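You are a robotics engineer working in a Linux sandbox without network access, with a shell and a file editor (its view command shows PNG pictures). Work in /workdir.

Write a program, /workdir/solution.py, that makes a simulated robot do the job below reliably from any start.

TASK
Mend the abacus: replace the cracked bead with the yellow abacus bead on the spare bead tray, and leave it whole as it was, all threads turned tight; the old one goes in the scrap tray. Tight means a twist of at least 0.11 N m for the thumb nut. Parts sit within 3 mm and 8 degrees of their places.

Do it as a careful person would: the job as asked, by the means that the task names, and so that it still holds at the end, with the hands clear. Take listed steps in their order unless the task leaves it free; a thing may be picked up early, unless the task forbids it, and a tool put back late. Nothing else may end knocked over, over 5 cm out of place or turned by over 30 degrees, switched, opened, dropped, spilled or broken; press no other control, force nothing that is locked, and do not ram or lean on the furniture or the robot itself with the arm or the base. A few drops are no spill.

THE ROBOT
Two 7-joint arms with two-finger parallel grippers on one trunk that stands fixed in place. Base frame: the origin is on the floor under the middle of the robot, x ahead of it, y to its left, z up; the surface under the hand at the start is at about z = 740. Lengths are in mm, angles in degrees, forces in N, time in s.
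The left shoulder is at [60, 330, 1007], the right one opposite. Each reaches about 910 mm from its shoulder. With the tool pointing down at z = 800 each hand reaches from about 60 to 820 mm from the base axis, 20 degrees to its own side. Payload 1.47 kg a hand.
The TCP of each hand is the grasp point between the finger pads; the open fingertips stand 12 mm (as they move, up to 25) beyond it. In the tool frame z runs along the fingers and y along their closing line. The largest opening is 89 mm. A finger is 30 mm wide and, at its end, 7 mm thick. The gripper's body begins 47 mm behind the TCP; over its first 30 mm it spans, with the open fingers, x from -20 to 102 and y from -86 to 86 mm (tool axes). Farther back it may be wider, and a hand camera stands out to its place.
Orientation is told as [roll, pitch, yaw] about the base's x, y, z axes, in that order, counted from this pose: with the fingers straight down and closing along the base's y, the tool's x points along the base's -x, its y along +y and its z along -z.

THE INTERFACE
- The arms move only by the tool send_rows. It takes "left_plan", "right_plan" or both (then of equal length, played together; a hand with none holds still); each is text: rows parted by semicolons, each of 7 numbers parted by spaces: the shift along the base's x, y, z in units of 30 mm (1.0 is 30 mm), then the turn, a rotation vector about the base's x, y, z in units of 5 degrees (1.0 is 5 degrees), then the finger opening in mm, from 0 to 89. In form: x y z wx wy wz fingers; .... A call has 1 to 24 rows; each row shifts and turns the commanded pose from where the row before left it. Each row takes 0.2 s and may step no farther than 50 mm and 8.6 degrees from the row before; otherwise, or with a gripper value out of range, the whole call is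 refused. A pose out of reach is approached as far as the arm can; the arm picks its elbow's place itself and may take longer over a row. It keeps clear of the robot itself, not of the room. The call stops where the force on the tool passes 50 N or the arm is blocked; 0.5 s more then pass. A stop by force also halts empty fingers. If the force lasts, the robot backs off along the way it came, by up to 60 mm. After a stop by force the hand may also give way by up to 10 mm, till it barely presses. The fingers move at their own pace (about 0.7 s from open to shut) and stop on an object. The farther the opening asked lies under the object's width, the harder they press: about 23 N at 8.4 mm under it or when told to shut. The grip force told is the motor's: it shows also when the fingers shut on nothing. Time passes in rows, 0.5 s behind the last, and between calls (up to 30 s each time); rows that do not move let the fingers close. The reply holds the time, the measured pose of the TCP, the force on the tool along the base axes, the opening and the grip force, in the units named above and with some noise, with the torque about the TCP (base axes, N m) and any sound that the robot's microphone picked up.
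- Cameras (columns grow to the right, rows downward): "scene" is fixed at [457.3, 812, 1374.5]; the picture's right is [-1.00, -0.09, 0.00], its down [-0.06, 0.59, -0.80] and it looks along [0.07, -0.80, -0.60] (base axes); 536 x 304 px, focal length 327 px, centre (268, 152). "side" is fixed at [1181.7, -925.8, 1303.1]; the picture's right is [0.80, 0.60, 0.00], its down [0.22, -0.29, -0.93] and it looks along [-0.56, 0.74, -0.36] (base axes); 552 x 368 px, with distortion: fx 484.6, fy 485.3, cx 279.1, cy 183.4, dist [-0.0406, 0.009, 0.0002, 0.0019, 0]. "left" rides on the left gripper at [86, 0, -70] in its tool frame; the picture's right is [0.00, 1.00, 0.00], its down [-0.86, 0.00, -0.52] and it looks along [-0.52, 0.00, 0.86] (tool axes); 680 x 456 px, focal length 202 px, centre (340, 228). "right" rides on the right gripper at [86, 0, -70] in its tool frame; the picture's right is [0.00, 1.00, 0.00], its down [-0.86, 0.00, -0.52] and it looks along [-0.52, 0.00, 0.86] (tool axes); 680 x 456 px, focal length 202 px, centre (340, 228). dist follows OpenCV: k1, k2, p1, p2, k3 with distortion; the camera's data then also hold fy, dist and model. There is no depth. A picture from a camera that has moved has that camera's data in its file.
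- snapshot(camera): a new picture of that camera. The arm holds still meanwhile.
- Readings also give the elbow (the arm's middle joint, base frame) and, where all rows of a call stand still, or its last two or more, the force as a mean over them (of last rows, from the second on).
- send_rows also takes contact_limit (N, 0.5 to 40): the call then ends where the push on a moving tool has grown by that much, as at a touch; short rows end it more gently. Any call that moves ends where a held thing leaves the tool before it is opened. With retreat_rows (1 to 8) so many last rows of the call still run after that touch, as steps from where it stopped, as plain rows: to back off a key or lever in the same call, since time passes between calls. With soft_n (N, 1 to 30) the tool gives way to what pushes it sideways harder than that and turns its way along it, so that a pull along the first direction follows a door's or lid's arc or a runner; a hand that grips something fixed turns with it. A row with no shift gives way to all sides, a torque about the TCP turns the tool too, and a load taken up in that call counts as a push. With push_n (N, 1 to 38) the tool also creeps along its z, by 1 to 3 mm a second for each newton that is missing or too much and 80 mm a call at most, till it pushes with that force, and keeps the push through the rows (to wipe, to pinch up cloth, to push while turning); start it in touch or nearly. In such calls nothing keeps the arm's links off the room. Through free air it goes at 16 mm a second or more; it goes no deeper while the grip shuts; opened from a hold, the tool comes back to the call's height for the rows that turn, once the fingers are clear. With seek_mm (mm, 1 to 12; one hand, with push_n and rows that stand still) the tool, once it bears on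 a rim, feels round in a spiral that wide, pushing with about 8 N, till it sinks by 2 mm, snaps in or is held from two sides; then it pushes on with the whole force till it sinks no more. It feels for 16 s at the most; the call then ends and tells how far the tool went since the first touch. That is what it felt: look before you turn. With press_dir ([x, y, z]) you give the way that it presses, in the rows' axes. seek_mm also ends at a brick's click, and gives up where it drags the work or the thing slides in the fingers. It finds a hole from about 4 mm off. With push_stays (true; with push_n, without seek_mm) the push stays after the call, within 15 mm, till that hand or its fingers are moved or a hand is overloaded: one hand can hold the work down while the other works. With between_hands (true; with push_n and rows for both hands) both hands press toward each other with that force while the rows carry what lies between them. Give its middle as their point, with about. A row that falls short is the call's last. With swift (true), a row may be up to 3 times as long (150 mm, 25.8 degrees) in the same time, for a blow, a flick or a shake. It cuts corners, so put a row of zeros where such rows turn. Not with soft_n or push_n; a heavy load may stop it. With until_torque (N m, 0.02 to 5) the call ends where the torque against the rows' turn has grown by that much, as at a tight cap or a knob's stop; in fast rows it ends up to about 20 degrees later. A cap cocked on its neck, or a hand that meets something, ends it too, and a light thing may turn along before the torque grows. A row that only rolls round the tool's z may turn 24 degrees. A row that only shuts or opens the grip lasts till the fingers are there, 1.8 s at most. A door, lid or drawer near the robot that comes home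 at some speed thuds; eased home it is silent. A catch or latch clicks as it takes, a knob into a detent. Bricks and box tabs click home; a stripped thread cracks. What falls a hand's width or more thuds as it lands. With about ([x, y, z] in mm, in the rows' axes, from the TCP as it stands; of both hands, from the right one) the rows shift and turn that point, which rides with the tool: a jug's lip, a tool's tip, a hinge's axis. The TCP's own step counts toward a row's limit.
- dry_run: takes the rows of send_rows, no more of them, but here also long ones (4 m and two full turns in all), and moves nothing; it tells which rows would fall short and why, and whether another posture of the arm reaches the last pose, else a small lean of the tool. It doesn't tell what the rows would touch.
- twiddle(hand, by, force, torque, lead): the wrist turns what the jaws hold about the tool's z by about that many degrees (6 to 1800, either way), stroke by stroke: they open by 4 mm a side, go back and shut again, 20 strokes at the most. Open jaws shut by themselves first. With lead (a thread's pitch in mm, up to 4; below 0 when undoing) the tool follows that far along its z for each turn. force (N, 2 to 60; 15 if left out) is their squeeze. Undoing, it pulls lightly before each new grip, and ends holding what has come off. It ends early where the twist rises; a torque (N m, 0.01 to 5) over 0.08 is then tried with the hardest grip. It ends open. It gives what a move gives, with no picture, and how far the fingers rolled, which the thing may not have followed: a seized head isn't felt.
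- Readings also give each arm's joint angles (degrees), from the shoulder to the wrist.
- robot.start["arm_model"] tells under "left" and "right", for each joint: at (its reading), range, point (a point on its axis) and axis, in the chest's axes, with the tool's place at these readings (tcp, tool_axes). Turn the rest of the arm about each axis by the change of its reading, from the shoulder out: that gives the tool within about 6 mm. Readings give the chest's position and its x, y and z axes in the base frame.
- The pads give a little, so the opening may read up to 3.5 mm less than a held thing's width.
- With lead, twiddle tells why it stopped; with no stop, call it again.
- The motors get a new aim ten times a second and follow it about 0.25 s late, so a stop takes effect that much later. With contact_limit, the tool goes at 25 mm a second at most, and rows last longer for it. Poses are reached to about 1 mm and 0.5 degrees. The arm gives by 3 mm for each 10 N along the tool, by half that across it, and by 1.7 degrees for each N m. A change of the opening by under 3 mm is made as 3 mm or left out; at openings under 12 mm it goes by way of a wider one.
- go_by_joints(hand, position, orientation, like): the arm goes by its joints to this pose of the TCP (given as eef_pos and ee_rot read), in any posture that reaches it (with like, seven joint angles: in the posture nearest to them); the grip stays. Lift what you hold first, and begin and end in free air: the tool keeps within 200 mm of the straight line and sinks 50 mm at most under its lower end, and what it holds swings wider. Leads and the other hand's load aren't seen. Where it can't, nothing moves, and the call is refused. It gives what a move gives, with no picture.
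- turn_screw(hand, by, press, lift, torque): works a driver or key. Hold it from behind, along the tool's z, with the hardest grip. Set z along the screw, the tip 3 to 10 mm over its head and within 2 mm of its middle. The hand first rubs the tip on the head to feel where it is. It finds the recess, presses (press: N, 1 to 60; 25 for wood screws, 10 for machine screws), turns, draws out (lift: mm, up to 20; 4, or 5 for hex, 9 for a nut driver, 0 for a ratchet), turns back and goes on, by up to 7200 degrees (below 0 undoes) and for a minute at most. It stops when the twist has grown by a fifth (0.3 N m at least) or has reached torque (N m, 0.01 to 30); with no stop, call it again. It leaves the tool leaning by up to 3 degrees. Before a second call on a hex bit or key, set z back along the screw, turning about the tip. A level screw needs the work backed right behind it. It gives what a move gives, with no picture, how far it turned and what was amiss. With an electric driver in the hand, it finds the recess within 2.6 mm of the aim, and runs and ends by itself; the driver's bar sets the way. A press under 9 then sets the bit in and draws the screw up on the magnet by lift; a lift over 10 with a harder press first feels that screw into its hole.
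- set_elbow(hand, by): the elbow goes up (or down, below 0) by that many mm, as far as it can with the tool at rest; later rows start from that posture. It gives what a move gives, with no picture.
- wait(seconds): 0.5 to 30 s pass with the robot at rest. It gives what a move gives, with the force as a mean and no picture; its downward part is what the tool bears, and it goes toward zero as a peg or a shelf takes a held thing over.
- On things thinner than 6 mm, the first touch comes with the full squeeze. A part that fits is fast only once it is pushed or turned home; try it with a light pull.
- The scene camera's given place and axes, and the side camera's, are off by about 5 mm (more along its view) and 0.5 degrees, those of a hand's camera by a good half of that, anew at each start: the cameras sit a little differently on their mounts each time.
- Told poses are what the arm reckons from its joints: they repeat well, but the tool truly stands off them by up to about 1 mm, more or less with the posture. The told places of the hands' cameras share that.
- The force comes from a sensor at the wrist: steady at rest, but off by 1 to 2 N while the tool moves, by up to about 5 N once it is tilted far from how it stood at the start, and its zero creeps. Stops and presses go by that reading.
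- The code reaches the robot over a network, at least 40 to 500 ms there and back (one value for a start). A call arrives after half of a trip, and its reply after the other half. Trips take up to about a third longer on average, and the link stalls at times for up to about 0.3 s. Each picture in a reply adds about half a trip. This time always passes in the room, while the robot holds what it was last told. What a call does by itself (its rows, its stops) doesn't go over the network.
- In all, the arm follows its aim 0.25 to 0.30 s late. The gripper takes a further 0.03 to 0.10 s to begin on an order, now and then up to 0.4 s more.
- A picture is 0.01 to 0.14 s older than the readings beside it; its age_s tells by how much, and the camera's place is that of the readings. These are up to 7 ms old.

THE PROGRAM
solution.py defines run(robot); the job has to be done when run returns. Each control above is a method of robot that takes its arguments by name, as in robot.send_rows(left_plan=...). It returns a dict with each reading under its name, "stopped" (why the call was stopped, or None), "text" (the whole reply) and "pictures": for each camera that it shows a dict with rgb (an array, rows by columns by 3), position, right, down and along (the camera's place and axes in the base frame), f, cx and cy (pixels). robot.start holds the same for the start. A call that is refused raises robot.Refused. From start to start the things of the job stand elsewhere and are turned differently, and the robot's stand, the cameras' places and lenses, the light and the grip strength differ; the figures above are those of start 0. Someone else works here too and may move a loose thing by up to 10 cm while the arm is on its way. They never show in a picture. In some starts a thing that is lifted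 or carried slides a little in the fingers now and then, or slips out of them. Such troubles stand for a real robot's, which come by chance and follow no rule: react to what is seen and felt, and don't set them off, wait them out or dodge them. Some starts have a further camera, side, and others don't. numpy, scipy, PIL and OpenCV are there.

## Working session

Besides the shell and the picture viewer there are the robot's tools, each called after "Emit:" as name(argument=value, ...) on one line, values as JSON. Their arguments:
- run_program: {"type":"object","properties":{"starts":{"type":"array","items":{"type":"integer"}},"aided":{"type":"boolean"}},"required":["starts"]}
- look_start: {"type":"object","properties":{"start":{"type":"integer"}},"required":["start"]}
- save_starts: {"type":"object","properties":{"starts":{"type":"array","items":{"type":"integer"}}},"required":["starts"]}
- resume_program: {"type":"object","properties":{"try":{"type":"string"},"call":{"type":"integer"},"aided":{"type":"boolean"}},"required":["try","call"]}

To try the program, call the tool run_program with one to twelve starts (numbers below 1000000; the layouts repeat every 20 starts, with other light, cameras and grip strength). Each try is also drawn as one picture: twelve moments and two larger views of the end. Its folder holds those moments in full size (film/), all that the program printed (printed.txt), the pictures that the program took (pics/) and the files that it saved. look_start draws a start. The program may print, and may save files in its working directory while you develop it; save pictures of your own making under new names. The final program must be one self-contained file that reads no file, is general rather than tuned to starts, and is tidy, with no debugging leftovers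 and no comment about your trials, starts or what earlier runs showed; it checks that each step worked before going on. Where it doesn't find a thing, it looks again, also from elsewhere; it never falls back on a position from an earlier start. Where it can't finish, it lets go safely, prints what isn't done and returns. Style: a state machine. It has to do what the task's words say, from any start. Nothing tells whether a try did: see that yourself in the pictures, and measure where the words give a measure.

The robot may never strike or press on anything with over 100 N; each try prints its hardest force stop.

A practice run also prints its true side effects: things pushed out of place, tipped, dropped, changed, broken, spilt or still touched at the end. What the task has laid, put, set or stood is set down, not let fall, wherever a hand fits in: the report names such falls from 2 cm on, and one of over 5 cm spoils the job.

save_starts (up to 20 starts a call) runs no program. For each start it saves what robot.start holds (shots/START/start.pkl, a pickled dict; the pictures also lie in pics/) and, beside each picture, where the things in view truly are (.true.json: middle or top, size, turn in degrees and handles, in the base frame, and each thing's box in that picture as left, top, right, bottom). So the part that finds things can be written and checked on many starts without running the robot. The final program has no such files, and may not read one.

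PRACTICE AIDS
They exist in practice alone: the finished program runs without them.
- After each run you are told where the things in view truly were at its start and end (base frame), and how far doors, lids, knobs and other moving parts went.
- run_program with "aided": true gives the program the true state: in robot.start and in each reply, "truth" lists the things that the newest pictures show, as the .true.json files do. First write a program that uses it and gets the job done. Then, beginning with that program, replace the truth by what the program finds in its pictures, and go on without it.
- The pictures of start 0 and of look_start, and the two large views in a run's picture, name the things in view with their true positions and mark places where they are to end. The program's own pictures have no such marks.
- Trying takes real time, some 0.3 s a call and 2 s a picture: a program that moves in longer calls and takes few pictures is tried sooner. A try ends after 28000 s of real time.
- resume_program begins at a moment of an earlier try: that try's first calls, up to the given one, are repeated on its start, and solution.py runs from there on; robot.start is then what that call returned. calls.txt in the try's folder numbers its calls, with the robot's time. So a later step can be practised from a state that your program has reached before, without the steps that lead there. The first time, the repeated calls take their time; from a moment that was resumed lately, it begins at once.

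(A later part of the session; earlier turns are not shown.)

```bash
cd /workdir && cat src/a_geom.py src/d_parts.py src/e_arm.py
```

```text
"""Mend the abacus: take it apart, swap the cracked bead for the spare one, and put it together again.

Lengths are in mm, angles in degrees, forces in N.  The abacus has its own frame: the origin lies on the
table under the middle rod, y runs along the row of rods towards the blue beads, z points up.
"""
from collections import Counter
from copy import copy
from enum import Enum
from functools import cached_property

import cv2
import numpy as np
from scipy.spatial import ConvexHull
from scipy.spatial.transform import Rotation

TABLE = 740.0
UP = np.array([0.0, 0.0, 1.0])


# ---------------------------------------------------------------- geometry

def wrap(angle, period=360.0):
    return (angle + period / 2) % period - period / 2


def turn(rotvec):
    return Rotation.from_rotvec(rotvec, degrees=True).as_matrix()


def towards(angle):
    return np.array([np.cos(np.radians(angle)), np.sin(np.radians(angle)), 0.0])


def bearing(vector):
    return np.degrees(np.arctan2(vector[1], vector[0]))


def at_height(point, z):
    return np.array([point[0], point[1], z], float)


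def apart(a, b):
    """Distance as seen from above."""
    return float(np.hypot(a[0] - b[0], a[1] - b[1]))


class Pose:
    """A rigid placement: origin p and axes R."""

    def __init__(self, p, R=np.eye(3)):
        self.p, self.R = np.array(p, float), R

    @staticmethod
    def upright(p, yaw=0.0):
        return Pose(p, turn([0, 0, yaw]))

    def __call__(self, points):
        return np.asarray(points, float) @ self.R.T + self.p

    def __mul__(self, other):
        return Pose(self(other.p), self.R @ other.R)

    def inverse(self):
        return Pose(-self.p @ self.R, self.R.T)

    def nudged(self, step):
        """Shifted along and turned about its own axes."""
        return self * Pose(step[:3], turn(step[3:]))

    def shifted(self, vector):
        return Pose(self.p + vector, self.R)

    @property
    def yaw(self):
        return bearing(self.R[:, 0])

    @property
    def lean(self):
        return np.degrees(np.arccos(np.clip(self.R[2, 2], -1, 1)))


# ---------------------------------------------------------------- shapes

class Solid:
    """A convex piece of a model.  Its outline is looked for by its colour, its lines by any contrast."""

    def __init__(self, corners, colour=None, lines=(), coarse=None):
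        self.corners, self.colour, self.lines = np.array(corners, float), colour, list(lines)
        hull = ConvexHull(self.corners if coarse is None else coarse)
        self.planes = np.unique(hull.equations.round(5), axis=0)

    def shifted(self, vector):
        moved = copy(self)
        moved.corners, moved.lines = self.corners + vector, [line + vector for line in self.lines]
        moved.planes = self.planes - np.outer(self.planes[:, :3] @ vector, [0, 0, 0, 1])
        return moved


def circle(radius, y, z, count=36):
    angle = np.arange(count) * 2 * np.pi / count
    return np.column_stack([radius * np.cos(angle), y + radius * np.sin(angle), np.full(count, z)])


def box_corners(xs, ys, zs):
    return np.array([(x, y, z) for x in xs for y in ys for z in zs], float)


def lathe(profile, y=0.0, z=0.0, colour='any'):
    """A round solid from (radius, height) pairs."""
    fine, coarse = (np.vstack([circle(r, y, z + h, count) for r, h in profile]) for count in (36, 12))
    return Solid(fine, colour, coarse=coarse)


def block(width, length, foot, top, holes=()):
    """A box with round holes (y, radius) in its top."""
    corners = box_corners((-width / 2, width / 2), (-length / 2, length / 2), (foot, top))
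    lines = [corners[[i, i | bit]] for i in range(8) for bit in (1, 2, 4) if not i & bit]
    lines += [circle(radius, y, top, 24)[np.arange(25) % 24] for y, radius in holes]
    return Solid(corners, lines=lines)


ROD_PITCH, POST_Y = 50.0, 94.0
BEAD_HEIGHT, BAR_HEIGHT, NUT_HEIGHT = 18.0, 12.0, 25.0
BASE_TOP, BEAM_SEAT, RAIL_SEAT, ROD_TIP, THREAD_TIP = 24.0, 114.0, 158.0, 169.0, 182.0
BEAD_PROFILE = [(8, 0), (17.9, 5.2), (17.9, 12.8), (8, 18)]


def bead_shape(colour, y=0.0, z=0.0):
    return [lathe(BEAD_PROFILE, y, z, colour)]


def bar_shape(rod_hole, post_hole):
    holes = [(y, rod_hole) for y in (-ROD_PITCH, 0, ROD_PITCH)] + [(y, post_hole) for y in (-POST_Y, POST_Y)]
    return [block(28, 220, 0, BAR_HEIGHT, holes)]


def nut_shape():
    return [lathe([(8.5, 0), (8.5, 13)]), lathe([(13.7, 13), (13.7, NUT_HEIGHT)])]


def frame_shape():
    """What is never taken off the abacus."""
    solids = [block(79.4, 219.4, 0, 22.4)]
    for y in (-POST_Y, POST_Y):
        solids.append(lathe([(8.7, BASE_TOP), (8.7, BEAM_SEAT)], y))
        solids.append(lathe([(5.4, BEAM_SEAT), (5.4, RAIL_SEAT)], y))
        solids.append(lathe([(3, RAIL_SEAT), (3, ROD_TIP - 3), (1.6, ROD_TIP - 1)], y))
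    for y, colour, count, tip in ((ROD_PITCH, 'blue', 4, ROD_TIP), (0, 'yellow', 3, THREAD_TIP),
                                  (-ROD_PITCH, 'green', 4, ROD_TIP)):
        solids.append(lathe([(2.9, BASE_TOP), (2.9, tip - 2), (1.7, tip)], y))
        for level in range(count):
            solids += bead_shape(colour, y, BASE_TOP + level * BEAD_HEIGHT)
    return solids


def abacus_bounds():
    return [block(84, 224, 0, BASE_TOP + 2), block(40, 224, 0, ROD_TIP + 3), block(32, 32, 0, 198)]


def fingertip(gap):
    """How far the fingertips stand beyond the TCP."""
    return float(np.interp(gap, [0, 28, 36, 45, 50, 60, 89], [24.6, 25.2, 24.9, 23.9, 23.2, 21.4, 12.4]))


def hand_shape(gap):
    """The fingers, their links and the palm, in the tool frame."""
    tip, half = fingertip(gap), gap / 2
    solids = [Solid(box_corners((-38, 40), (-65, 65), (-150, -50)))]
    for side in (-1, 1):
        solids.append(Solid(np.vstack([box_corners((-16, 16), (half, half + 9), (tip,)),
                                       box_corners((-16, 16), (half, half + 14), (tip - 45,))]) * [1, side, 1]))
        solids.append(Solid(np.vstack([box_corners((-16, 16), (half + 2, half + 22), (tip - 40,)),
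                                       box_corners((-16, 16), (half, half + 42), (-55,))]) * [1, side, 1]))
    return solids


def hand_points(gap):
    """Points on those sides of the hand and wrist that may meet things on the table, in the tool frame."""
    tip, half = fingertip(gap), gap / 2
    rings = [((-15, 0, 15), half + 9, tip), ((-15, 15), half + 14, tip - 20), ((-16, 16), half + 22, -20),
             ((-16, 16), half + 42, -52), ((-38, 0, 38, 102), 30, -50), ((-38, 38), 65, -52), ((-38, 38), 65, -100),
             ((-48,), 30, -100), ((-50,), 35, -140), ((-55,), 35, -180), ((-60,), 35, -220)]
    return np.vstack([box_corners(xs, (-y, y), (z,)) for xs, y, z in rings])


# ---------------------------------------------------------------- the parts

TRAY_FLOOR = 4.0


class Place(Enum):
    ABACUS, HAND, TABLE, SCRAP_TRAY, UNKNOWN = range(5)


class Part:
    """A loose part.  Its frame has the origin in the middle of its foot; the fingers close along its x."""
    tilt, overhang, swing = 0.0, 0.0, 0.0
    turns = (90.0, -90.0)     # the hand's headings against the abacus with which it can be gripped there
    stations = (0.0,)         # where along it the hand has to fit when it lies on the table

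    def __init__(self, name, shape, colour, y, z, place=Place.ABACUS):
        self.name, self.shape, self.colour, self.place = name, shape, colour, place
        self.seat = np.array([0.0, y, z])
        self.pose = None      # where it was last known to lie
        self.in_hand = None   # its pose in the tool frame
        self.spot = None      # the place on the table that is kept for it
        self.turn = None      # the one of its turns with which it was taken off

    @property
    def seat_opening(self):
        return self.opening

    @property
    def level(self):
        """The height of what it lies on."""
        return TABLE + TRAY_FLOOR if self.pose is None else self.pose.p[2]

    @property
    def bite(self):
        """How far it could slide down before it left the fingertips."""
        return (fingertip(self.width) - self.in_hand(self.shoulder * UP)[2]) / np.cos(np.radians(self.tilt))

    def on_seat(self):
        return [solid.shifted(self.seat) for solid in self.shape]

    def tcp(self, foot, heading):
        """Where the TCP has to be to grip it."""
        return foot + self.grip_height * UP - self.overhang * towards(heading)

    def hand_around(self, heading):
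        """The open hand's points, from the part's foot."""
        return np.vstack([Pose(self.tcp(station * towards(heading), heading), tool_axes(heading, self.tilt))(
            hand_points(self.opening)) for station in self.stations])

    def outline(self, pose):
        """The room that it takes on the table."""
        return pose(circle(24, 0, 0, 12))

    def headings(self, pose):
        """The headings with which it can be taken from the table, and what speaks against each."""
        return [(heading, 0) for heading in np.arange(-180.0, 180.0, 15.0)]


class Nut(Part):
    width, shoulder, opening, grip_height = 27.6, NUT_HEIGHT, 44.0, 31.0

    def search(self, view, grid, covers):
        return search_round(view, grid, covers, self.colour, 14, self.level + 19)


class Bead(Part):
    width, shoulder, opening = 35.0, 12.8, 52.0

    def search(self, view, grid, covers):
        return search_round(view, grid, covers, self.colour, 18, self.level + 9)


class RedBead(Bead):
    """It is gripped deeply, with the fingertips on either side of the bar that it lies on."""
    grip_height = 19.5

    def headings(self, pose):
        return Bar.headings(self, pose) if pose.p[2] > TABLE + BAR_HEIGHT / 2 else super().headings(pose)


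class LowBead(Bead):
    """It sits so far down its rod that the hand has to lean, with the fingers between the neighbouring beads."""
    tilt, overhang, grip_height, seat_opening = 35.0, 4.6, 30.0, 41.7
    turns = (0.0, 180.0)


class Bar(Part):
    width, shoulder, opening, grip_height, swing = 28.0, BAR_HEIGHT, 46.0, 26.0, 4.0

    def search(self, view, grid, covers):
        return search_bar(view, grid, covers, self.colour)

    def outline(self, pose):
        fingers = box_corners((-32, 32), (min(self.stations) - 15, max(self.stations) + 15), (0,))
        return pose(np.vstack([box_corners((-14, 14), np.linspace(-110, 110, 15), (0,)), fingers]))

    def headings(self, pose):
        return [(pose.yaw + 90, 0), (pose.yaw - 90, 15)]


class Rail(Bar):
    """While it lies on the table, the red beads are kept on it."""
    stations = (72.0, 25.0, -25.0)


# ---------------------------------------------------------------- the arms

class Setback(Exception):
    """A step went wrong; it may be tried again."""


class Slipped(Setback):
    """The held part has left the fingers."""


SHOULDERS = {'left': np.array([60.0, 330.0, 1007.0]), 'right': np.array([60.0, -330.0, 1007.0])}
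TRAVEL = TABLE + 245
REACH_MARGIN = 12.0
WRIST_RANGE = 150.0


def tool_axes(heading, tilt=0.0):
    """The hand's camera sits on the side of the heading; tilt leans the fingertips that way."""
    return turn([0, 0, heading]) @ turn([0, -tilt, 0]) @ np.diag([1.0, -1.0, -1.0])


def spare_reach(side, point, heading=0.0, tilt=0.0):
    """How much farther the arm could stretch with its TCP there."""
    axis = tool_axes(heading, tilt)[:, 2]
    wrist = np.asarray(point) - 247 * axis - SHOULDERS[side]
    along = wrist @ axis
    across = np.linalg.norm(wrist - along[..., None] * axis, axis=-1)
    return 649 - np.hypot(along, across - 76)


class Link:
    """The robot and its newest readings."""

    def __init__(self, robot):
        self.robot, self.readings = robot, dict(robot.start)

    def call(self, control, **arguments):
        try:
            reply = getattr(self.robot, control)(**arguments)
        except self.robot.Refused as refusal:
            raise Setback(f'{control} was refused: {refusal}')
        self.readings.update(reply)
        return reply


class Arm:
    """One arm.  Rows are relative, so it keeps track of the pose that the robot was last told: its aim."""

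    def __init__(self, link, side):
        self.link, self.side, self.outward = link, side, np.sign(SHOULDERS[side][1])
        self.grip, self.load_width = 89.0, None
        self.mount, self.calibrated = np.zeros(6), False
        self.aim = self.pose

    def read(self, name):
        return np.array(self.link.readings[f'{self.side}_{name}'], float)

    @property
    def pose(self):
        axes = Rotation.from_euler('xyz', self.read('ee_rot'), degrees=True).as_matrix()
        return Pose(self.read('eef_pos'), axes @ np.diag([-1.0, 1.0, -1.0]))

    @property
    def gap(self):
        return float(self.read('finger_gap'))

    @property
    def heading(self):
        """Not wrapped: it tells how far the wrist is wound."""
        wound = self.facing(self.aim.p) + self.read('joint angles')[6] * self.outward
        return wound + wrap(bearing(self.aim.R[:, 1]) + 90 - wound)

    @property
    def tilt(self):
        return np.degrees(np.arcsin(self.aim.R[2, 0]))

    def facing(self, point):
        return bearing(np.asarray(point) - SHOULDERS[self.side])

    def unwound(self, heading, point):
        """That heading, as the wrist best takes it at that point."""
        return self.facing(point) + wrap(heading - self.facing(point))

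    def reaches(self, point, heading=0.0, tilt=0.0):
        return spare_reach(self.side, point, heading, tilt) > REACH_MARGIN

    def within_reach(self, point, heading, tilt=0.0):
        """That point, or the nearest one towards the shoulder that the arm reaches."""
        point = np.array(point, float)
        for _ in range(4):
            point -= max(REACH_MARGIN - spare_reach(self.side, point, heading, tilt), 0) * towards(self.facing(point))
        return point

    def send(self, rows, **options):
        """Send rows of shift, turn and opening; tells why they were stopped, or None."""
        plan = ';'.join(' '.join(f'{value:.5f}' for value in (*(shift / 30), *(rotvec / 5), grip))
                        for shift, rotvec, grip in rows)
        stopped = self.link.call('send_rows', **{f'{self.side}_plan': plan}, **options)['stopped']
        if self.load_width and self.gap < self.load_width - 5:
            self.aim, self.load_width = self.pose, None
            raise Slipped('the part slipped out of the fingers')
        return stopped

    def drive(self, point=None, heading=None, tilt=None, step=35.0, **options):
        """Send a move that is straight as far as the arm's reach allows; tells why it was stopped, or None."""
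        start, angles = self.aim, np.array([self.heading, self.tilt])
        shift = np.zeros(3) if point is None else np.asarray(point, float) - start.p
        swing = np.array([0 if heading is None else heading - angles[0], 0 if tilt is None else tilt - angles[1]])
        count = int(np.ceil(max(1, np.linalg.norm(shift) / step, np.linalg.norm(swing) / 8)))
        poses = [start]
        for share in np.arange(1, count + 1) / count:
            place, lean = start.p + share * shift, angles + share * swing
            poses.append(Pose(self.within_reach(place, *lean) if share < 1 and place[2] > TRAVEL - 20 else place,
                              tool_axes(*lean) if swing.any() else start.R))
        rows = [(b.p - a.p, Rotation.from_matrix(b.R @ a.R.T).as_rotvec(degrees=True), self.grip)
                for a, b in zip(poses, poses[1:])]
        for first in range(0, count, 24):
            stopped = self.send(rows[first:first + 24], **options)
            if stopped:
                self.aim = self.pose
                if "row's line" in stopped and shift.any() and not swing.any():
                    self.aim = start.shifted(shift * ((self.pose.p - start.p) @ shift) / (shift @ shift))
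                return stopped
        self.aim = poses[-1]
        return None

    def move(self, point=None, heading=None, tilt=None, step=35.0):
        """A move through free air, which has to arrive."""
        stopped = self.drive(point, heading, tilt, step)
        miss = self.pose.p - self.aim.p
        twist = Rotation.from_matrix(self.pose.R @ self.aim.R.T).as_rotvec(degrees=True)
        if stopped or np.linalg.norm(miss) > 3 or np.linalg.norm(twist) > 2:
            self.aim = self.pose
            raise Setback(f'the {self.side} arm did not get there: {stopped or "out of reach"}')
        self.aim = Pose(self.aim.p + 0.3 * miss, turn(0.3 * twist) @ self.aim.R)

    def feel(self, point, limit=3.0, step=4.5):
        """A slow move that ends at a touch; tells whether it touched."""
        touched = self.drive(point, step=step, contact_limit=limit) is not None
        if not touched and np.linalg.norm(self.pose.p - self.aim.p) > 4:
            self.aim = self.pose
            raise Setback(f'the {self.side} arm fell short')
        return touched

    def slide(self, point, step=4.5):
        """A slow move that goes on past a light rub; tells whether it arrived."""
        return any(not self.feel(point, limit, step) for limit in (3.0, 3.5, 4.0))

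    def roll(self, angle, rise=0.0, step=23.9, **options):
        """Turn the hand about the vertical, anticlockwise as seen from above; tells whether it was stopped."""
        count = int(np.ceil(abs(angle) / step))
        rows = [(rise / count * UP, angle / count * UP, self.grip)] * count
        if abs(rise) > 1:
            rows = [(rise * UP, 0 * UP, self.grip)] + [(0 * UP, *row[1:]) for row in rows]
        stopped = self.send(rows, **options)
        self.aim = Pose(self.aim.p + rise * UP, turn(angle * UP) @ self.aim.R)
        if stopped or options:
            self.aim = self.pose
        return stopped is not None

    def fingers(self, opening):
        self.load_width = None
        if opening != self.grip:
            self.grip = float(opening)
            self.send([(np.zeros(3), np.zeros(3), self.grip)])

    def grasp(self, width):
        self.fingers(0)
        if abs(self.gap - width) > 3:
            raise Setback(f'the fingers shut to {self.gap:.0f} mm instead of {width:.0f}')
        self.load_width = width

    def rise(self, height=TRAVEL):
        if self.aim.p[2] < height - 3:
            self.move(self.within_reach(at_height(self.aim.p, height), self.heading, self.tilt))

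    def travel(self, point, heading, tilt=0.0):
        """Go to a point by way of a height that clears the abacus."""
        if apart(point, self.aim.p) > 12 or abs(heading - self.heading) > 6 or abs(tilt - self.tilt) > 4:
            self.rise()
            if abs(self.read('joint angles')[2]) > 70:
                self.square_up(point)
            self.move(self.within_reach(at_height(point, max(TRAVEL, point[2])), heading, tilt), heading, tilt)
        if np.linalg.norm(self.aim.p - point) > 1 or abs(heading - self.heading) + abs(tilt - self.tilt) > 0.5:
            self.move(point, heading, tilt)

    def square_up(self, point):
        """Take the posture with the elbow above the line from the shoulder to the hand."""
        self.rise(1070)
        facing = self.facing(point)
        point = self.within_reach(at_height(point, 1070), facing) - 30 * towards(facing)
        self.link.call('go_by_joints', hand=self.side, position=point.tolist(), orientation=[0, 0, wrap(facing + 180)],
                       like=[-facing * self.outward, 20, 0, 90, 0, 70, 0])
        self.aim = self.pose

    def rest(self):
        """Get out of the other arm's way."""
        point = np.array([390, 500 * self.outward, 1070])
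        self.rise(1070)
        self.move(point, np.clip(self.heading, self.facing(point) - 140, self.facing(point) + 140), 0.0)

    def look(self):
        picture = self.link.call('snapshot', camera=self.side)['pictures'][self.side]
        return View(picture, self.mount, self.pose, self.gap)

    def look_from(self, point, heading, tilt):
        self.travel(self.within_reach(point, heading, tilt), heading, tilt)
        return self.look()

    def look_over(self, point, heading, tilt):
        """A look at a place on the table from above, with the fingers not in the way."""
        return self.look_from(at_height(point, TRAVEL) - (20 + 3 * tilt) * towards(heading), heading, tilt)

    def look_around(self):
        """Views that together show all of the table within this arm's reach."""
        for x, y in ((500, -170), (470, 120), (480, 380), (450, 600)):
            point = np.array([x, y * self.outward, 1060.0])
            yield self.look_from(point, 0.7 * self.facing(point), 25)
```

```bash
cd /workdir && cat src/f_bench.py src/g_plan.py src/z_dev.py; cat dev.py held.py
```

```text
# ---------------------------------------------------------------- what is known of the bench

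NUT_SEAT, THREAD_LENGTH = RAIL_SEAT + BAR_HEIGHT, 6.5
CLEAR_OF_RODS = THREAD_TIP + 8


class Bench:
    """Where everything is, kept up to date from the pictures."""

    def __init__(self):
        low_seat = BASE_TOP + 3 * BEAD_HEIGHT
        self.nut = Nut('thumb nut', nut_shape(), 'black', 0, NUT_SEAT)
        self.rail = Rail('top rail', bar_shape(3.6, 3.6), 'warm', 0, RAIL_SEAT)
        self.beam = Bar('beam', bar_shape(4.3, 7), 'pale', 0, BEAM_SEAT)
        self.reds = [RedBead(f'{name} red bead', bead_shape('red'), 'red', y, BEAM_SEAT + BAR_HEIGHT)
                     for name, y in (('first', ROD_PITCH), ('second', 0), ('third', -ROD_PITCH))]
        self.cracked = LowBead('cracked bead', bead_shape('yellow'), 'yellow', 0, low_seat)
        self.spare = LowBead('spare bead', bead_shape('yellow'), 'yellow', 0, low_seat, Place.UNKNOWN)
        self.upper_parts = [self.nut, self.rail, *self.reds, self.beam]
        self.parts = self.upper_parts + [self.cracked, self.spare]
        self.frame, self.bounds = frame_shape(), abacus_bounds()
        self.abacus = self.scrap_tray = None
        self.map = TableMap()

    def at(self, *places):
        return [part for part in self.parts if part.place in places]

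    @property
    def held(self):
        return next(iter(self.at(Place.HAND)), None)

    def seat(self, part, height=None):
        return self.abacus(part.seat if height is None else at_height(part.seat, height))

    def abacus_shape(self, without=None):
        return self.frame + [solid for part in self.at(Place.ABACUS) if part is not without for solid in part.on_seat()]

    def load(self, view):
        return [(part.shape, view.tool * part.in_hand) for part in self.at(Place.HAND)]

    def lying(self, without=None):
        return [(part.shape, part.pose) for part in self.at(Place.TABLE, Place.SCRAP_TRAY) if part is not without]

    def covers(self, view, without=None):
        return [(self.bounds, self.abacus)] + self.load(view) + self.lying(without)

    def chart(self, view):
        self.map.update(view, self.abacus, [(self.bounds, self.abacus)] + self.load(view), self.lying())

    def room(self, part=None, tray=None, abacus=True):
        """The free space for that part, with the places kept for the others taken."""
        outlines = [other.outline(other.pose if other.place is Place.TABLE else other.spot) for other in self.parts
                    if other is not part and (other.place is Place.TABLE or other.spot is not None)]
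        if tray is None and self.scrap_tray is not None:
            outlines.append(self.scrap_tray + circle(60, 0, 0, 12))
        return self.map.room(self.abacus if abacus else None, outlines, tray)

    def measure_abacus(self, view, rough=None):
        """Bring the abacus's pose up to date; tells whether the view shows it near the place expected."""
        shapes = [self.abacus_shape()]
        shapes += [shapes[0] + part.on_seat() for part in self.at(Place.UNKNOWN) if part.pose is not None]
        start, covers = Pose.upright(at_height((rough or self.abacus).p, TABLE), (rough or self.abacus).yaw), self.load(view)
        for searches in ([] if rough else [[(4, 2)]]) + [[(25, 7), (6, 2)]]:
            for shape in shapes:
                pose = start
                for reach, swing in searches:
                    pose = capture([view], shape, pose, reach, swing, covers)
                pose, share = fit([view], shape, pose, (5, 5, 1, 0, 0, 3), covers)
                if share > 0.6:
                    self.abacus = pose
                    return True
        return False

    def measure_held(self, view):
        """Bring the held part's pose in the hand up to date, if the view shows it well enough."""
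        part = self.held
        if part is None:
            return
        pose, doubt = view.tool * part.in_hand, (1, 3, 2, 1 + part.swing, 0, part.swing / 4)
        found = fit([view], part.shape, pose, doubt)
        if found[1] < 0.8:
            for reach in (5, 12):
                other = fit([view], part.shape, capture([view], part.shape, pose, reach, part.swing * reach / 5,
                                                        axes=(1, 2, 3)), doubt)
                found = other if other[1] > found[1] + 0.1 else found
        if found[1] > 0.45:
            part.in_hand = view.tool.inverse() * found[0]

    def refine(self, part, views, pose, reach):
        """The exact pose of a part that lies near that one, and how well the last view shows it.
        Its height can only be told from more than one view."""
        covers = self.covers(views[-1], without=part)
        pose = capture(views[-1:], part.shape, pose, reach, part.swing, covers)
        pose, _ = fit(views, part.shape, pose, (3, 3, 5 if views[1:] else 0.5, 0, 0, part.swing), covers)
        return pose, support(views[-1:], part.shape, pose, covers)

    def measure_lying(self, part, views, reach):
        """Bring a lying part's pose up to date; tells whether the last view shows it near the place expected."""
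        ray, found = part.pose.p - views[0].camera.p, (None, 0.0)
        for lift in (0, -12, 12, 24) if views[1:] else (0,):
            if found[1] < 0.7 and part.level + lift > TABLE - 5:
                other = self.refine(part, views, part.pose.shifted(ray * lift / ray[2]), reach)
                found = other if other[1] > found[1] else found
        if found[1] > 0.5:
            part.pose = found[0]
        return found[1] > 0.5

    def sight(self, part, view, centre, reach):
        """Look for a part on the table round that point; tells whether it was found."""
        yaw, found = part.pose.yaw if part.pose else 0.0, []
        for rough in part.search(view, Grid.around(centre, reach, 2.0), self.covers(view, without=part)):
            if part.pose is None or apart(rough.p, part.pose.p) < 10:
                rough.p[2] = part.level
            pose, share = self.refine(part, [view], rough, 6)
            if share > 0.68:
                found.append((share - apart(pose.p, centre) / 5000, pose))
        if found:
            pose = max(found, key=lambda candidate: candidate[0])[1]
            part.pose = Pose.upright(pose.p, yaw + (wrap(pose.yaw - yaw, 180) if isinstance(part, Bar) else 0))
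            part.place = Place.TABLE
        return bool(found)

    def sight_scrap_tray(self, view):
        found = search_scrap_tray(view, [(self.bounds, self.abacus)] + self.load(view))
        if found is not None:
            self.scrap_tray = found
        return found is not None

    def height_over_seat(self, part, view):
        """How far above its seat the view shows the part, or None if it is not there."""
        covers = [(self.abacus_shape(without=part), self.abacus)]
        heights = np.arange(-3.0, 5.1, 0.5)
        edge_sets = [Edges(view, part.shape, Pose(self.seat(part) + z * UP, self.abacus.R), 2, covers) for z in heights]
        scores = [edges.nearest(np.zeros(len(edges.points)), 1.0)[1].sum() / max(len(edges.points), 8)
                  for edges in edge_sets]
        best = int(np.argmax(scores))
        agree = edge_sets[best].agreement()
        return float(heights[best]) if agree.sum() > 0.5 * max(len(agree), 8) else None


# ---------------------------------------------------------------- choosing grips and places

def seat_heading(bench, arm, part):
    """The heading with which that arm serves the part's seat, or None."""
    foot, options = bench.seat(part, CLEAR_OF_RODS), []
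    for turn_angle in part.turns:
        heading = arm.unwound(bench.abacus.yaw + turn_angle, foot)
        wound = abs(heading - arm.facing(foot))
        if wound < WRIST_RANGE - 15 - part.tilt and arm.reaches(part.tcp(foot, heading), heading, part.tilt):
            options.append((turn_angle != part.turn, wound, heading))
    return min(options)[2] if options else None


def table_heading(arm, part, pose, room, least=0.0):
    """The heading that leaves that arm's hand most room at a part lying there, or None."""
    options = []
    for heading, penalty in part.headings(pose):
        heading = arm.unwound(heading, pose.p)
        wound = abs(heading - arm.facing(pose.p))
        if wound < WRIST_RANGE - 15 - part.tilt and arm.reaches(part.tcp(pose.p, heading) + 60 * UP, heading, part.tilt):
            clearance = room.clearance(part.hand_around(heading), pose.p[None])[0]
            if clearance >= least:
                options.append((min(clearance, 25) - wound / 20 - penalty, heading))
    return max(options)[1] if options else None


def spot_clearance(part, room, places, heading):
    outline = part.outline(Pose.upright(np.zeros(3), heading - 90))
    return np.minimum(room.clearance(np.vstack([outline, part.hand_around(heading)]), places),
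                      room.inland(outline, places) - 20)


def free_spot(bench, arms, part, room):
    """A place near the abacus where the first arm can set the part down, and where all can take it up."""
    places = Grid((250, 900), (-750, 950), 12.0).points(TABLE).reshape(-1, 3)
    places = places[(room.clearance(np.zeros((1, 3)), places) > 20) & (room.inland(np.zeros((1, 3)), places) > 30)]
    headings, costs = np.arange(-135.0, 136.0, 15.0), []
    for arm in arms:
        away = places - SHOULDERS[arm.side]
        cost = np.full((len(headings), len(places)), np.inf)
        for row, heading in zip(cost, headings):
            wound = np.abs(heading - bearing(away.T))
            stretch = np.min([spare_reach(arm.side, part.tcp(places + station * towards(heading), heading) + 60 * UP,
                                          heading, part.tilt) for station in part.stations], axis=0)
            usable = (wound < 100 - part.tilt) & (stretch > 35) & (np.hypot(*away.T[:2]) > 350 + 3 * part.tilt)
            if usable.any():
                clearance = spot_clearance(part, room, places[usable], heading)
                row[usable] = np.where(clearance > 8, wound[usable] / 10 - 3 * np.minimum(clearance, 20), np.inf)
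        costs.append(cost)
    total = costs[0] + sum(cost.min(axis=0) for cost in costs[1:]) + np.linalg.norm(places - bench.abacus.p, axis=1) / 8 \
        - np.minimum(room.inland(np.zeros((1, 3)), places), 160) / 5
    if not np.isfinite(total).any():
        raise Setback(f'there is no room to set the {part.name} down')
    heading, place = np.unravel_index(total.argmin(), total.shape)
    return Pose.upright(places[place], headings[heading] - 90)


def tool_for(part, foot, heading):
    """The TCP, heading and tilt that stand the held part upright at foot, turned as that heading means it to be."""
    up = part.in_hand.R[:, 2]
    tilt = np.degrees(np.arctan2(up[0], -up[2]))
    heading += wrap(heading - 90 - Pose(foot, tool_axes(heading, tilt) @ part.in_hand.R).yaw, 180)
    return foot - tool_axes(heading, tilt) @ part.in_hand.p, heading, tilt


def free_shift(bench, cost_of):
    """The cheapest shift of the abacus that ends on free table; cost_of prices an array of shifts."""
    shifts = Grid.around(np.zeros(2), 160, 4.0).points(0.0).reshape(-1, 3)
    base = box_corners((-40, 0, 40), np.linspace(-110, 110, 12), (0,)) @ bench.abacus.R.T
    room, places = bench.room(abacus=False), bench.abacus.p + shifts
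    cost = np.where((room.clearance(base, places) > 6) & (room.inland(base, places) > 3), cost_of(shifts), np.inf)
    return shifts[cost.argmin()] if np.isfinite(cost).any() else None


# ---- development hooks
import pickle as _pk, time as _tm, traceback as _tb, builtins as _bi
LOG = []; TAG = ['']; NOTES = []; MOUNTS = {}; JOB = []; T0 = _tm.time()
_call = Link.call
def _logged(self, control, **arguments):
    t = _tm.time()
    if len(LOG) > 1300 or t - T0 > 4200: raise RuntimeError('dev budget')
    reply = _call(self, control, **arguments)
    pics = {c: {k: v for k, v in p.items() if k != 'rgb'} for c, p in reply.get('pictures', {}).items()}
    bench = None
    if control == 'snapshot' and JOB:
        b = JOB[0].bench; P = lambda p: None if p is None else (p.p.copy(), p.R.copy())
        bench = dict(abacus=P(b.abacus), tray=b.scrap_tray, parts=[(p.place.name, P(p.pose), P(p.in_hand), p.seat.copy(), P(p.spot)) for p in b.parts])
    LOG.append(dict(control=control, args=arguments, reply={k: v for k, v in reply.items() if k != 'pictures' and not k.startswith(('left_', 'right_', 'chest'))}, pics=pics, tag=TAG[0], wall=_tm.time() - t, bench=bench,
                    read={k: v for k, v in self.readings.items() if k.startswith(('left_', 'right_', 'clock'))}, mounts=dict(MOUNTS)))
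    if len(LOG) % 100 == 0: _save()
    return reply
Link.call = _logged
_look = Arm.look
def _looked(self):
    MOUNTS[self.side] = self.mount
    return _look(self)
Arm.look = _looked
def _save():
    _pk.dump(LOG, open('log.pkl', 'wb')); open('notes.txt', 'w').write('\n'.join(NOTES) + '\n')
def note(*a): NOTES.append('[%d %.0fs] ' % (len(LOG), LOG[-1]['read']['clock'] if LOG else 0) + ' '.join(map(str, a)))
def print(*a): note('PRINT', *a); _bi.print('[%d]' % len(LOG), TAG[0], *[str(x)[:160] for x in a])
np.set_printoptions(precision=1, suppress=True, linewidth=200)
def _wrap_state(name):
    f = getattr(Job, name)
    def g(self):
        TAG[0] = name + ':' + (self.part.name if self.part else ''); note('==', TAG[0], self.arm and self.arm.side, 'wall %.0f' % (_tm.time() - T0))
        return f(self)
    setattr(Job, name, g)
for _s in State:
    if _s.name not in ('DONE', 'PLAN'): _wrap_state(_s.name.lower())
_fit = fit; LAST = [0]
def fit(*a, **k):
    r = _fit(*a, **k); LAST[0] = r[1]; return r
def _wrap(cls, name, show):
    f = getattr(cls, name)
    def g(self, *a, **k):
        r = f(self, *a, **k); t = show(self, a, r)
        if t is not None and t is not False: note('  ', name, t)
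        return r
    setattr(cls, name, g)
_wrap(Bench, 'measure_abacus', lambda b, a, r: '%s %s %.1f s%.2f' % (r, b.abacus.p, b.abacus.yaw, LAST[0]) if b.abacus else r)
_wrap(Bench, 'measure_held', lambda b, a, r: b.held and '%s %s bite %.0f s%.2f' % (b.held.in_hand.p, Rotation.from_matrix(b.held.in_hand.R.T @ tool_axes(90, b.held.tilt).T).as_rotvec(degrees=True), b.held.bite, LAST[0]))
_wrap(Bench, 'refine', lambda b, a, r: '%s %s %.1f s%.2f' % (a[0].name, r[0].p, r[0].yaw, r[1]))
_wrap(Bench, 'sight_scrap_tray', lambda b, a, r: b.scrap_tray if r else r)
_wrap(Bench, 'height_over_seat', lambda b, a, r: (a[0].name, r))
_wrap(Job, 'calibrate_camera', lambda j, a, r: (j.arm.side, j.arm.mount.round(2).tolist(), j.bench.abacus.p))
_wrap(Job, 'lower_onto', lambda j, a, r: 'off %s F%s' % (j.arm.pose.p - a[1], j.arm.read('contact_force')))
_wrap(Arm, 'feel', lambda m, a, r: '%s to %s at %s F%s' % (r, np.asarray(a[0]), m.pose.p, m.read('contact_force')))
_wrap(Arm, 'roll', lambda m, a, r: '%.0f %s at %s hd %.0f F%s Tz %.2f' % (a[0], r, m.pose.p, m.heading, m.read('contact_force'), m.read('wrist_torque')[2]))
def run(robot):
    JOB.append(Job(robot))
    try: JOB[0].run()
    except Exception: _bi.print(_tb.format_exc()[-900:])
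    _bi.print('calls', len(LOG), 'clock', LOG[-1]['read']['clock'], 'wall %.0f' % (_tm.time() - T0)); _save()
import pickle,glob,json,os,sys,time
import numpy as np, cv2
exec(compile(''.join(open(f).read() for f in sorted(glob.glob('/workdir/src/[a-y]_*.py'))),'all','exec'))
def toolpose(rd,h):
    return Pose(rd[h+'_eef_pos'],Rotation.from_euler('xyz',rd[h+'_ee_rot'],degrees=True).as_matrix()@np.diag([-1.,1,-1]))
def load(run,mount=np.zeros(6)):
    out=[]
    for s in pickle.load(open(f'/workdir/runs/{run}/shots.pkl','rb')):
        h=s['cam']; v=View(s['pic'],mount,toolpose(s['read'],h),s['read'][h+'_finger_gap']) if h in('left','right') else View(s['pic'])
        v.tag=s['tag']; v.read=s['read']; v.raw=s['pic']['rgb']; out.append(v)
    return out
def overlay(v,items,sc=3,pad=25,box=None,hand=False,text=''):
    im=cv2.resize(np.ascontiguousarray(getattr(v,'raw',v.rgb.astype('u1'))),None,fx=sc,fy=sc,interpolation=cv2.INTER_CUBIC); P=[]
    for it in items:
        e=Edges(v,it[0],it[1],2,*it[2:]); ok=e.agreement() if len(e.points) else []
        for p,o in zip(e.pixels,ok):
            cv2.circle(im,tuple(int(round(a)) for a in (p+.5)*sc-.5),1,(0,255,0) if o else (255,0,255),-1)
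        P.append(e.pixels)
    if hand:
        for s in v.hand:
            px=v.project(v.tool(np.vstack([np.linspace(a,b,8) for a in s.corners for b in s.corners]))); px=px[px[:,0]>-900]
            if len(px): cv2.polylines(im,[cv2.convexHull(((px+.5)*sc).astype('i4'))],True,(0,255,255),1)
    if box is None:
        P=np.vstack(P); 
        box=(max(0,P[:,0].min()-pad),max(0,P[:,1].min()-pad),P[:,0].max()+pad,P[:,1].max()+pad) if len(P) else (0,0,680,456)
    l,t,r,b=[int(a*sc) for a in box]; im=im[t:b,l:r].copy()
    cv2.putText(im,getattr(v,'tag','')+' '+text,(3,14),0,0.5,(0,255,255),1); return im
def sheet(ims,width=1900,name='a'):
    rows=[[]]; w=0
    for i in ims:
        i=i[:,:width]
        if w+i.shape[1]>width: rows.append([]); w=0
        rows[-1].append(i); w+=i.shape[1]
    H=[max(i.shape[0] for i in r) for r in rows]; W=np.zeros((sum(H),max(sum(i.shape[1] for i in r) for r in rows),3),'u1'); y=0
    for r,h in zip(rows,H):
        x=0
        for i in r: W[y:y+i.shape[0],x:x+i.shape[1]]=i if i.ndim==3 else i[...,None]; x+=i.shape[1]
        y+=h
    cv2.imwrite(f'/workdir/v/{name}.png',W[...,::-1])
def truth_abacus(rd):
    t=[t for t in rd['truth'] if t['name']=='abacus base'][0]
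    return Pose.upright([*t['centre'][:2],740],t['yaw']+90)
np.set_printoptions(precision=2,suppress=True,linewidth=200)
def start_views(s):
    d=pickle.load(open(f'/workdir/shots/{s}/start.pkl','rb')); out={}
    for c,p in d['pictures'].items():
        v=View(p,np.zeros(6),toolpose(d,c),89) if c in('left','right') else View(p); v.raw=p['rgb']; v.tag=f'{s}{c}'; out[c]=v
    T=[t for f in glob.glob(f'/workdir/shots/{s}/pics/*.true.json') for t in json.load(open(f))['things']]
    return out,T
sh=lambda S,y,z:[s.shifted(np.array([0,y,z],float)) for s in S]
FULL=frame_shape()+bead_shape('yellow',0,78)+sh(bar_shape(4.3,7),0,BEAM_SEAT)+sum([bead_shape('red',y,126) for y in(-50,0,50)],[])+sh(bar_shape(3.6,3.6),0,RAIL_SEAT)+sh(nut_shape(),0,170)
def readlog(run): return pickle.load(open(f'/workdir/runs/{run}/log.pkl','rb'))
def logviews(run,tags=None,mount=None):
    L=readlog(run); F=sorted(glob.glob(f'/workdir/runs/{run}/pics/*.json'),key=lambda f:int(os.path.basename(f).split('_')[0])); M={}
    for f in F:
        j=json.load(open(f)); M[(tuple(np.round(j['position'],1)),j.get('age_s'))]=f[:-4]+'png'
    out=[]
    for n,k in enumerate(L):
        if k['control']!='snapshot' or (tags and not any(t in k['tag'] for t in tags)): continue
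        for c,p in k['pics'].items():
            f=M.get((tuple(np.round(p['position'],1)),p.get('age_s')))
            if f is None: continue
            rgb=cv2.imread(f)[...,::-1]; p={**p,'rgb':rgb}
            v=View(p,k['mounts'].get(c,np.zeros(6)) if mount is None else mount,toolpose(k['read'],c),k['read'][c+'_finger_gap']) if c in('left','right') else View(p)
            v.raw=rgb; v.tag=f"{n+1} {k['tag']}"; v.read=k['read']; v.n=n+1; out.append(v)
    return out
def bench_at(L,n):
    k=L[n-1]; b=Bench(); P=lambda t: None if t is None else Pose(*t); s=k['bench']
    b.abacus=P(s['abacus']); b.scrap_tray=s['tray']
    for p,(pl,pose,ih,seat,spot) in zip(b.parts,s['parts']):
        p.place=Place[pl]; p.pose=P(pose); p.in_hand=P(ih); p.seat=seat; p.spot=P(spot)
    return b
_VC={}
def shot(run,n):
    if run not in _VC:
        M={}
        for f in glob.glob(f'/workdir/runs/{run}/pics/*.json'):
            if f.endswith('true.json'): continue
            j=json.load(open(f)); M.setdefault((tuple(np.round(j['position'],1)),j.get('age_s')),[]).append(f[:-4]+'png')
        _VC[run]=(readlog(run),M)
    L,M=_VC[run]; k=L[n-1]
    (c,p),=k['pics'].items(); rgb=cv2.imread(sorted(M[(tuple(np.round(p['position'],1)),p.get('age_s'))])[0])[...,::-1]; p={**p,'rgb':rgb}
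    v=View(p,k['mounts'].get(c,np.zeros(6)),toolpose(k['read'],c),k['read'][c+'_finger_gap']) if c in('left','right') else View(p)
    v.raw=rgb; v.tag=f"{run[-2:]}/{n} {k['tag']}"; v.read=k['read']; v.n=n; v.truth=k['reply'].get('truth')
    return v,bench_at(L,n)
def snaps(run,a=0,b=10**9):
    if run not in _VC: shot(run,next(i+1 for i,k in enumerate(readlog(run)) if k['control']=='snapshot'))
    return [i+1 for i,k in enumerate(_VC[run][0]) if k['control']=='snapshot' and a<=i+1<=b]
def show(run,ns,sc=1,name='a',marks=True,box=(0,0,680,456),width=2100):
    ims=[]
    for n in ns:
        v,b=shot(run,n); it=[]
        if marks and v.tool is not None and b.abacus is not None: it=[(b.abacus_shape(),b.abacus,b.load(v))]+b.load(v)
        ims.append(overlay(v,it,sc,box=box,hand=marks and v.tool is not None))
    sheet(ims,width,name)
def mapim(b,sc=1.5,extra=()):
    Rm=b.room(); im=np.dstack([255-b.map.height*3]*3).astype('u1'); im[Rm.to_edge==0]=im[Rm.to_edge==0]//2+np.array([0,0,90],'u1'); im[Rm.to_things[198]==0]=(255,0,0)
    for p in b.parts:
        if p.spot is not None: b.map.grid.paint(im,p.outline(p.spot),(0,150,0))
    if b.scrap_tray is not None: b.map.grid.paint(im,b.scrap_tray+circle(8,0,0),(255,0,255))
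    for pts in extra: b.map.grid.paint(im,pts,(255,150,0))
    return cv2.resize(np.ascontiguousarray(im.swapaxes(0,1)[::-1,::-1][20:200]),None,fx=sc,fy=sc)
def surveyed(run,upto=26):
    ns=snaps(run,0,upto); vb=[shot(run,n) for n in ns]; b=vb[-1][1]
    for v,bb in vb[1:]:
        if v.tag.split()[1].startswith('survey'):
            v.mount=vb[-1][0].mount; b.chart(v)
    return b,[v for v,_ in vb]
import sys,re,glob
for d in sorted(glob.glob(f'runs/{sys.argv[1]}*')):
    print(d); cur=''; out=[]; n=0
    for l in open(d+'/notes.txt'):
        m=re.match(r'\[(\d+) (\d+)s\] +(.*)',l)
        if not m: continue
        t=m.group(3)
        if t.startswith('==') and any(k in t for k in('take_off','pick_up','unscrew')):
            if out: print('  ',cur,' '.join(out)[:230]); n+=1
            if n>24: break
            cur=m.group(1)+' '+t[3:].split(' wall')[0].replace(' red bead','').replace('take_off','off').replace('pick_up','up'); out=[]
        if t.startswith('measure_held'):
            v=[float(x) for x in re.findall(r'-?\d+\.\d*',t)]
            out.append('(%.0f %.0f%s%s)'%(v[0],v[2],' r%.0f'%v[3] if abs(v[3])>1.5 else '',' s%.1f'%v[-1] if v[-1]<.65 else ''))
        if 'slipped' in t: out.append('SLIP')
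    print('  ',cur,' '.join(out)[:230])
```

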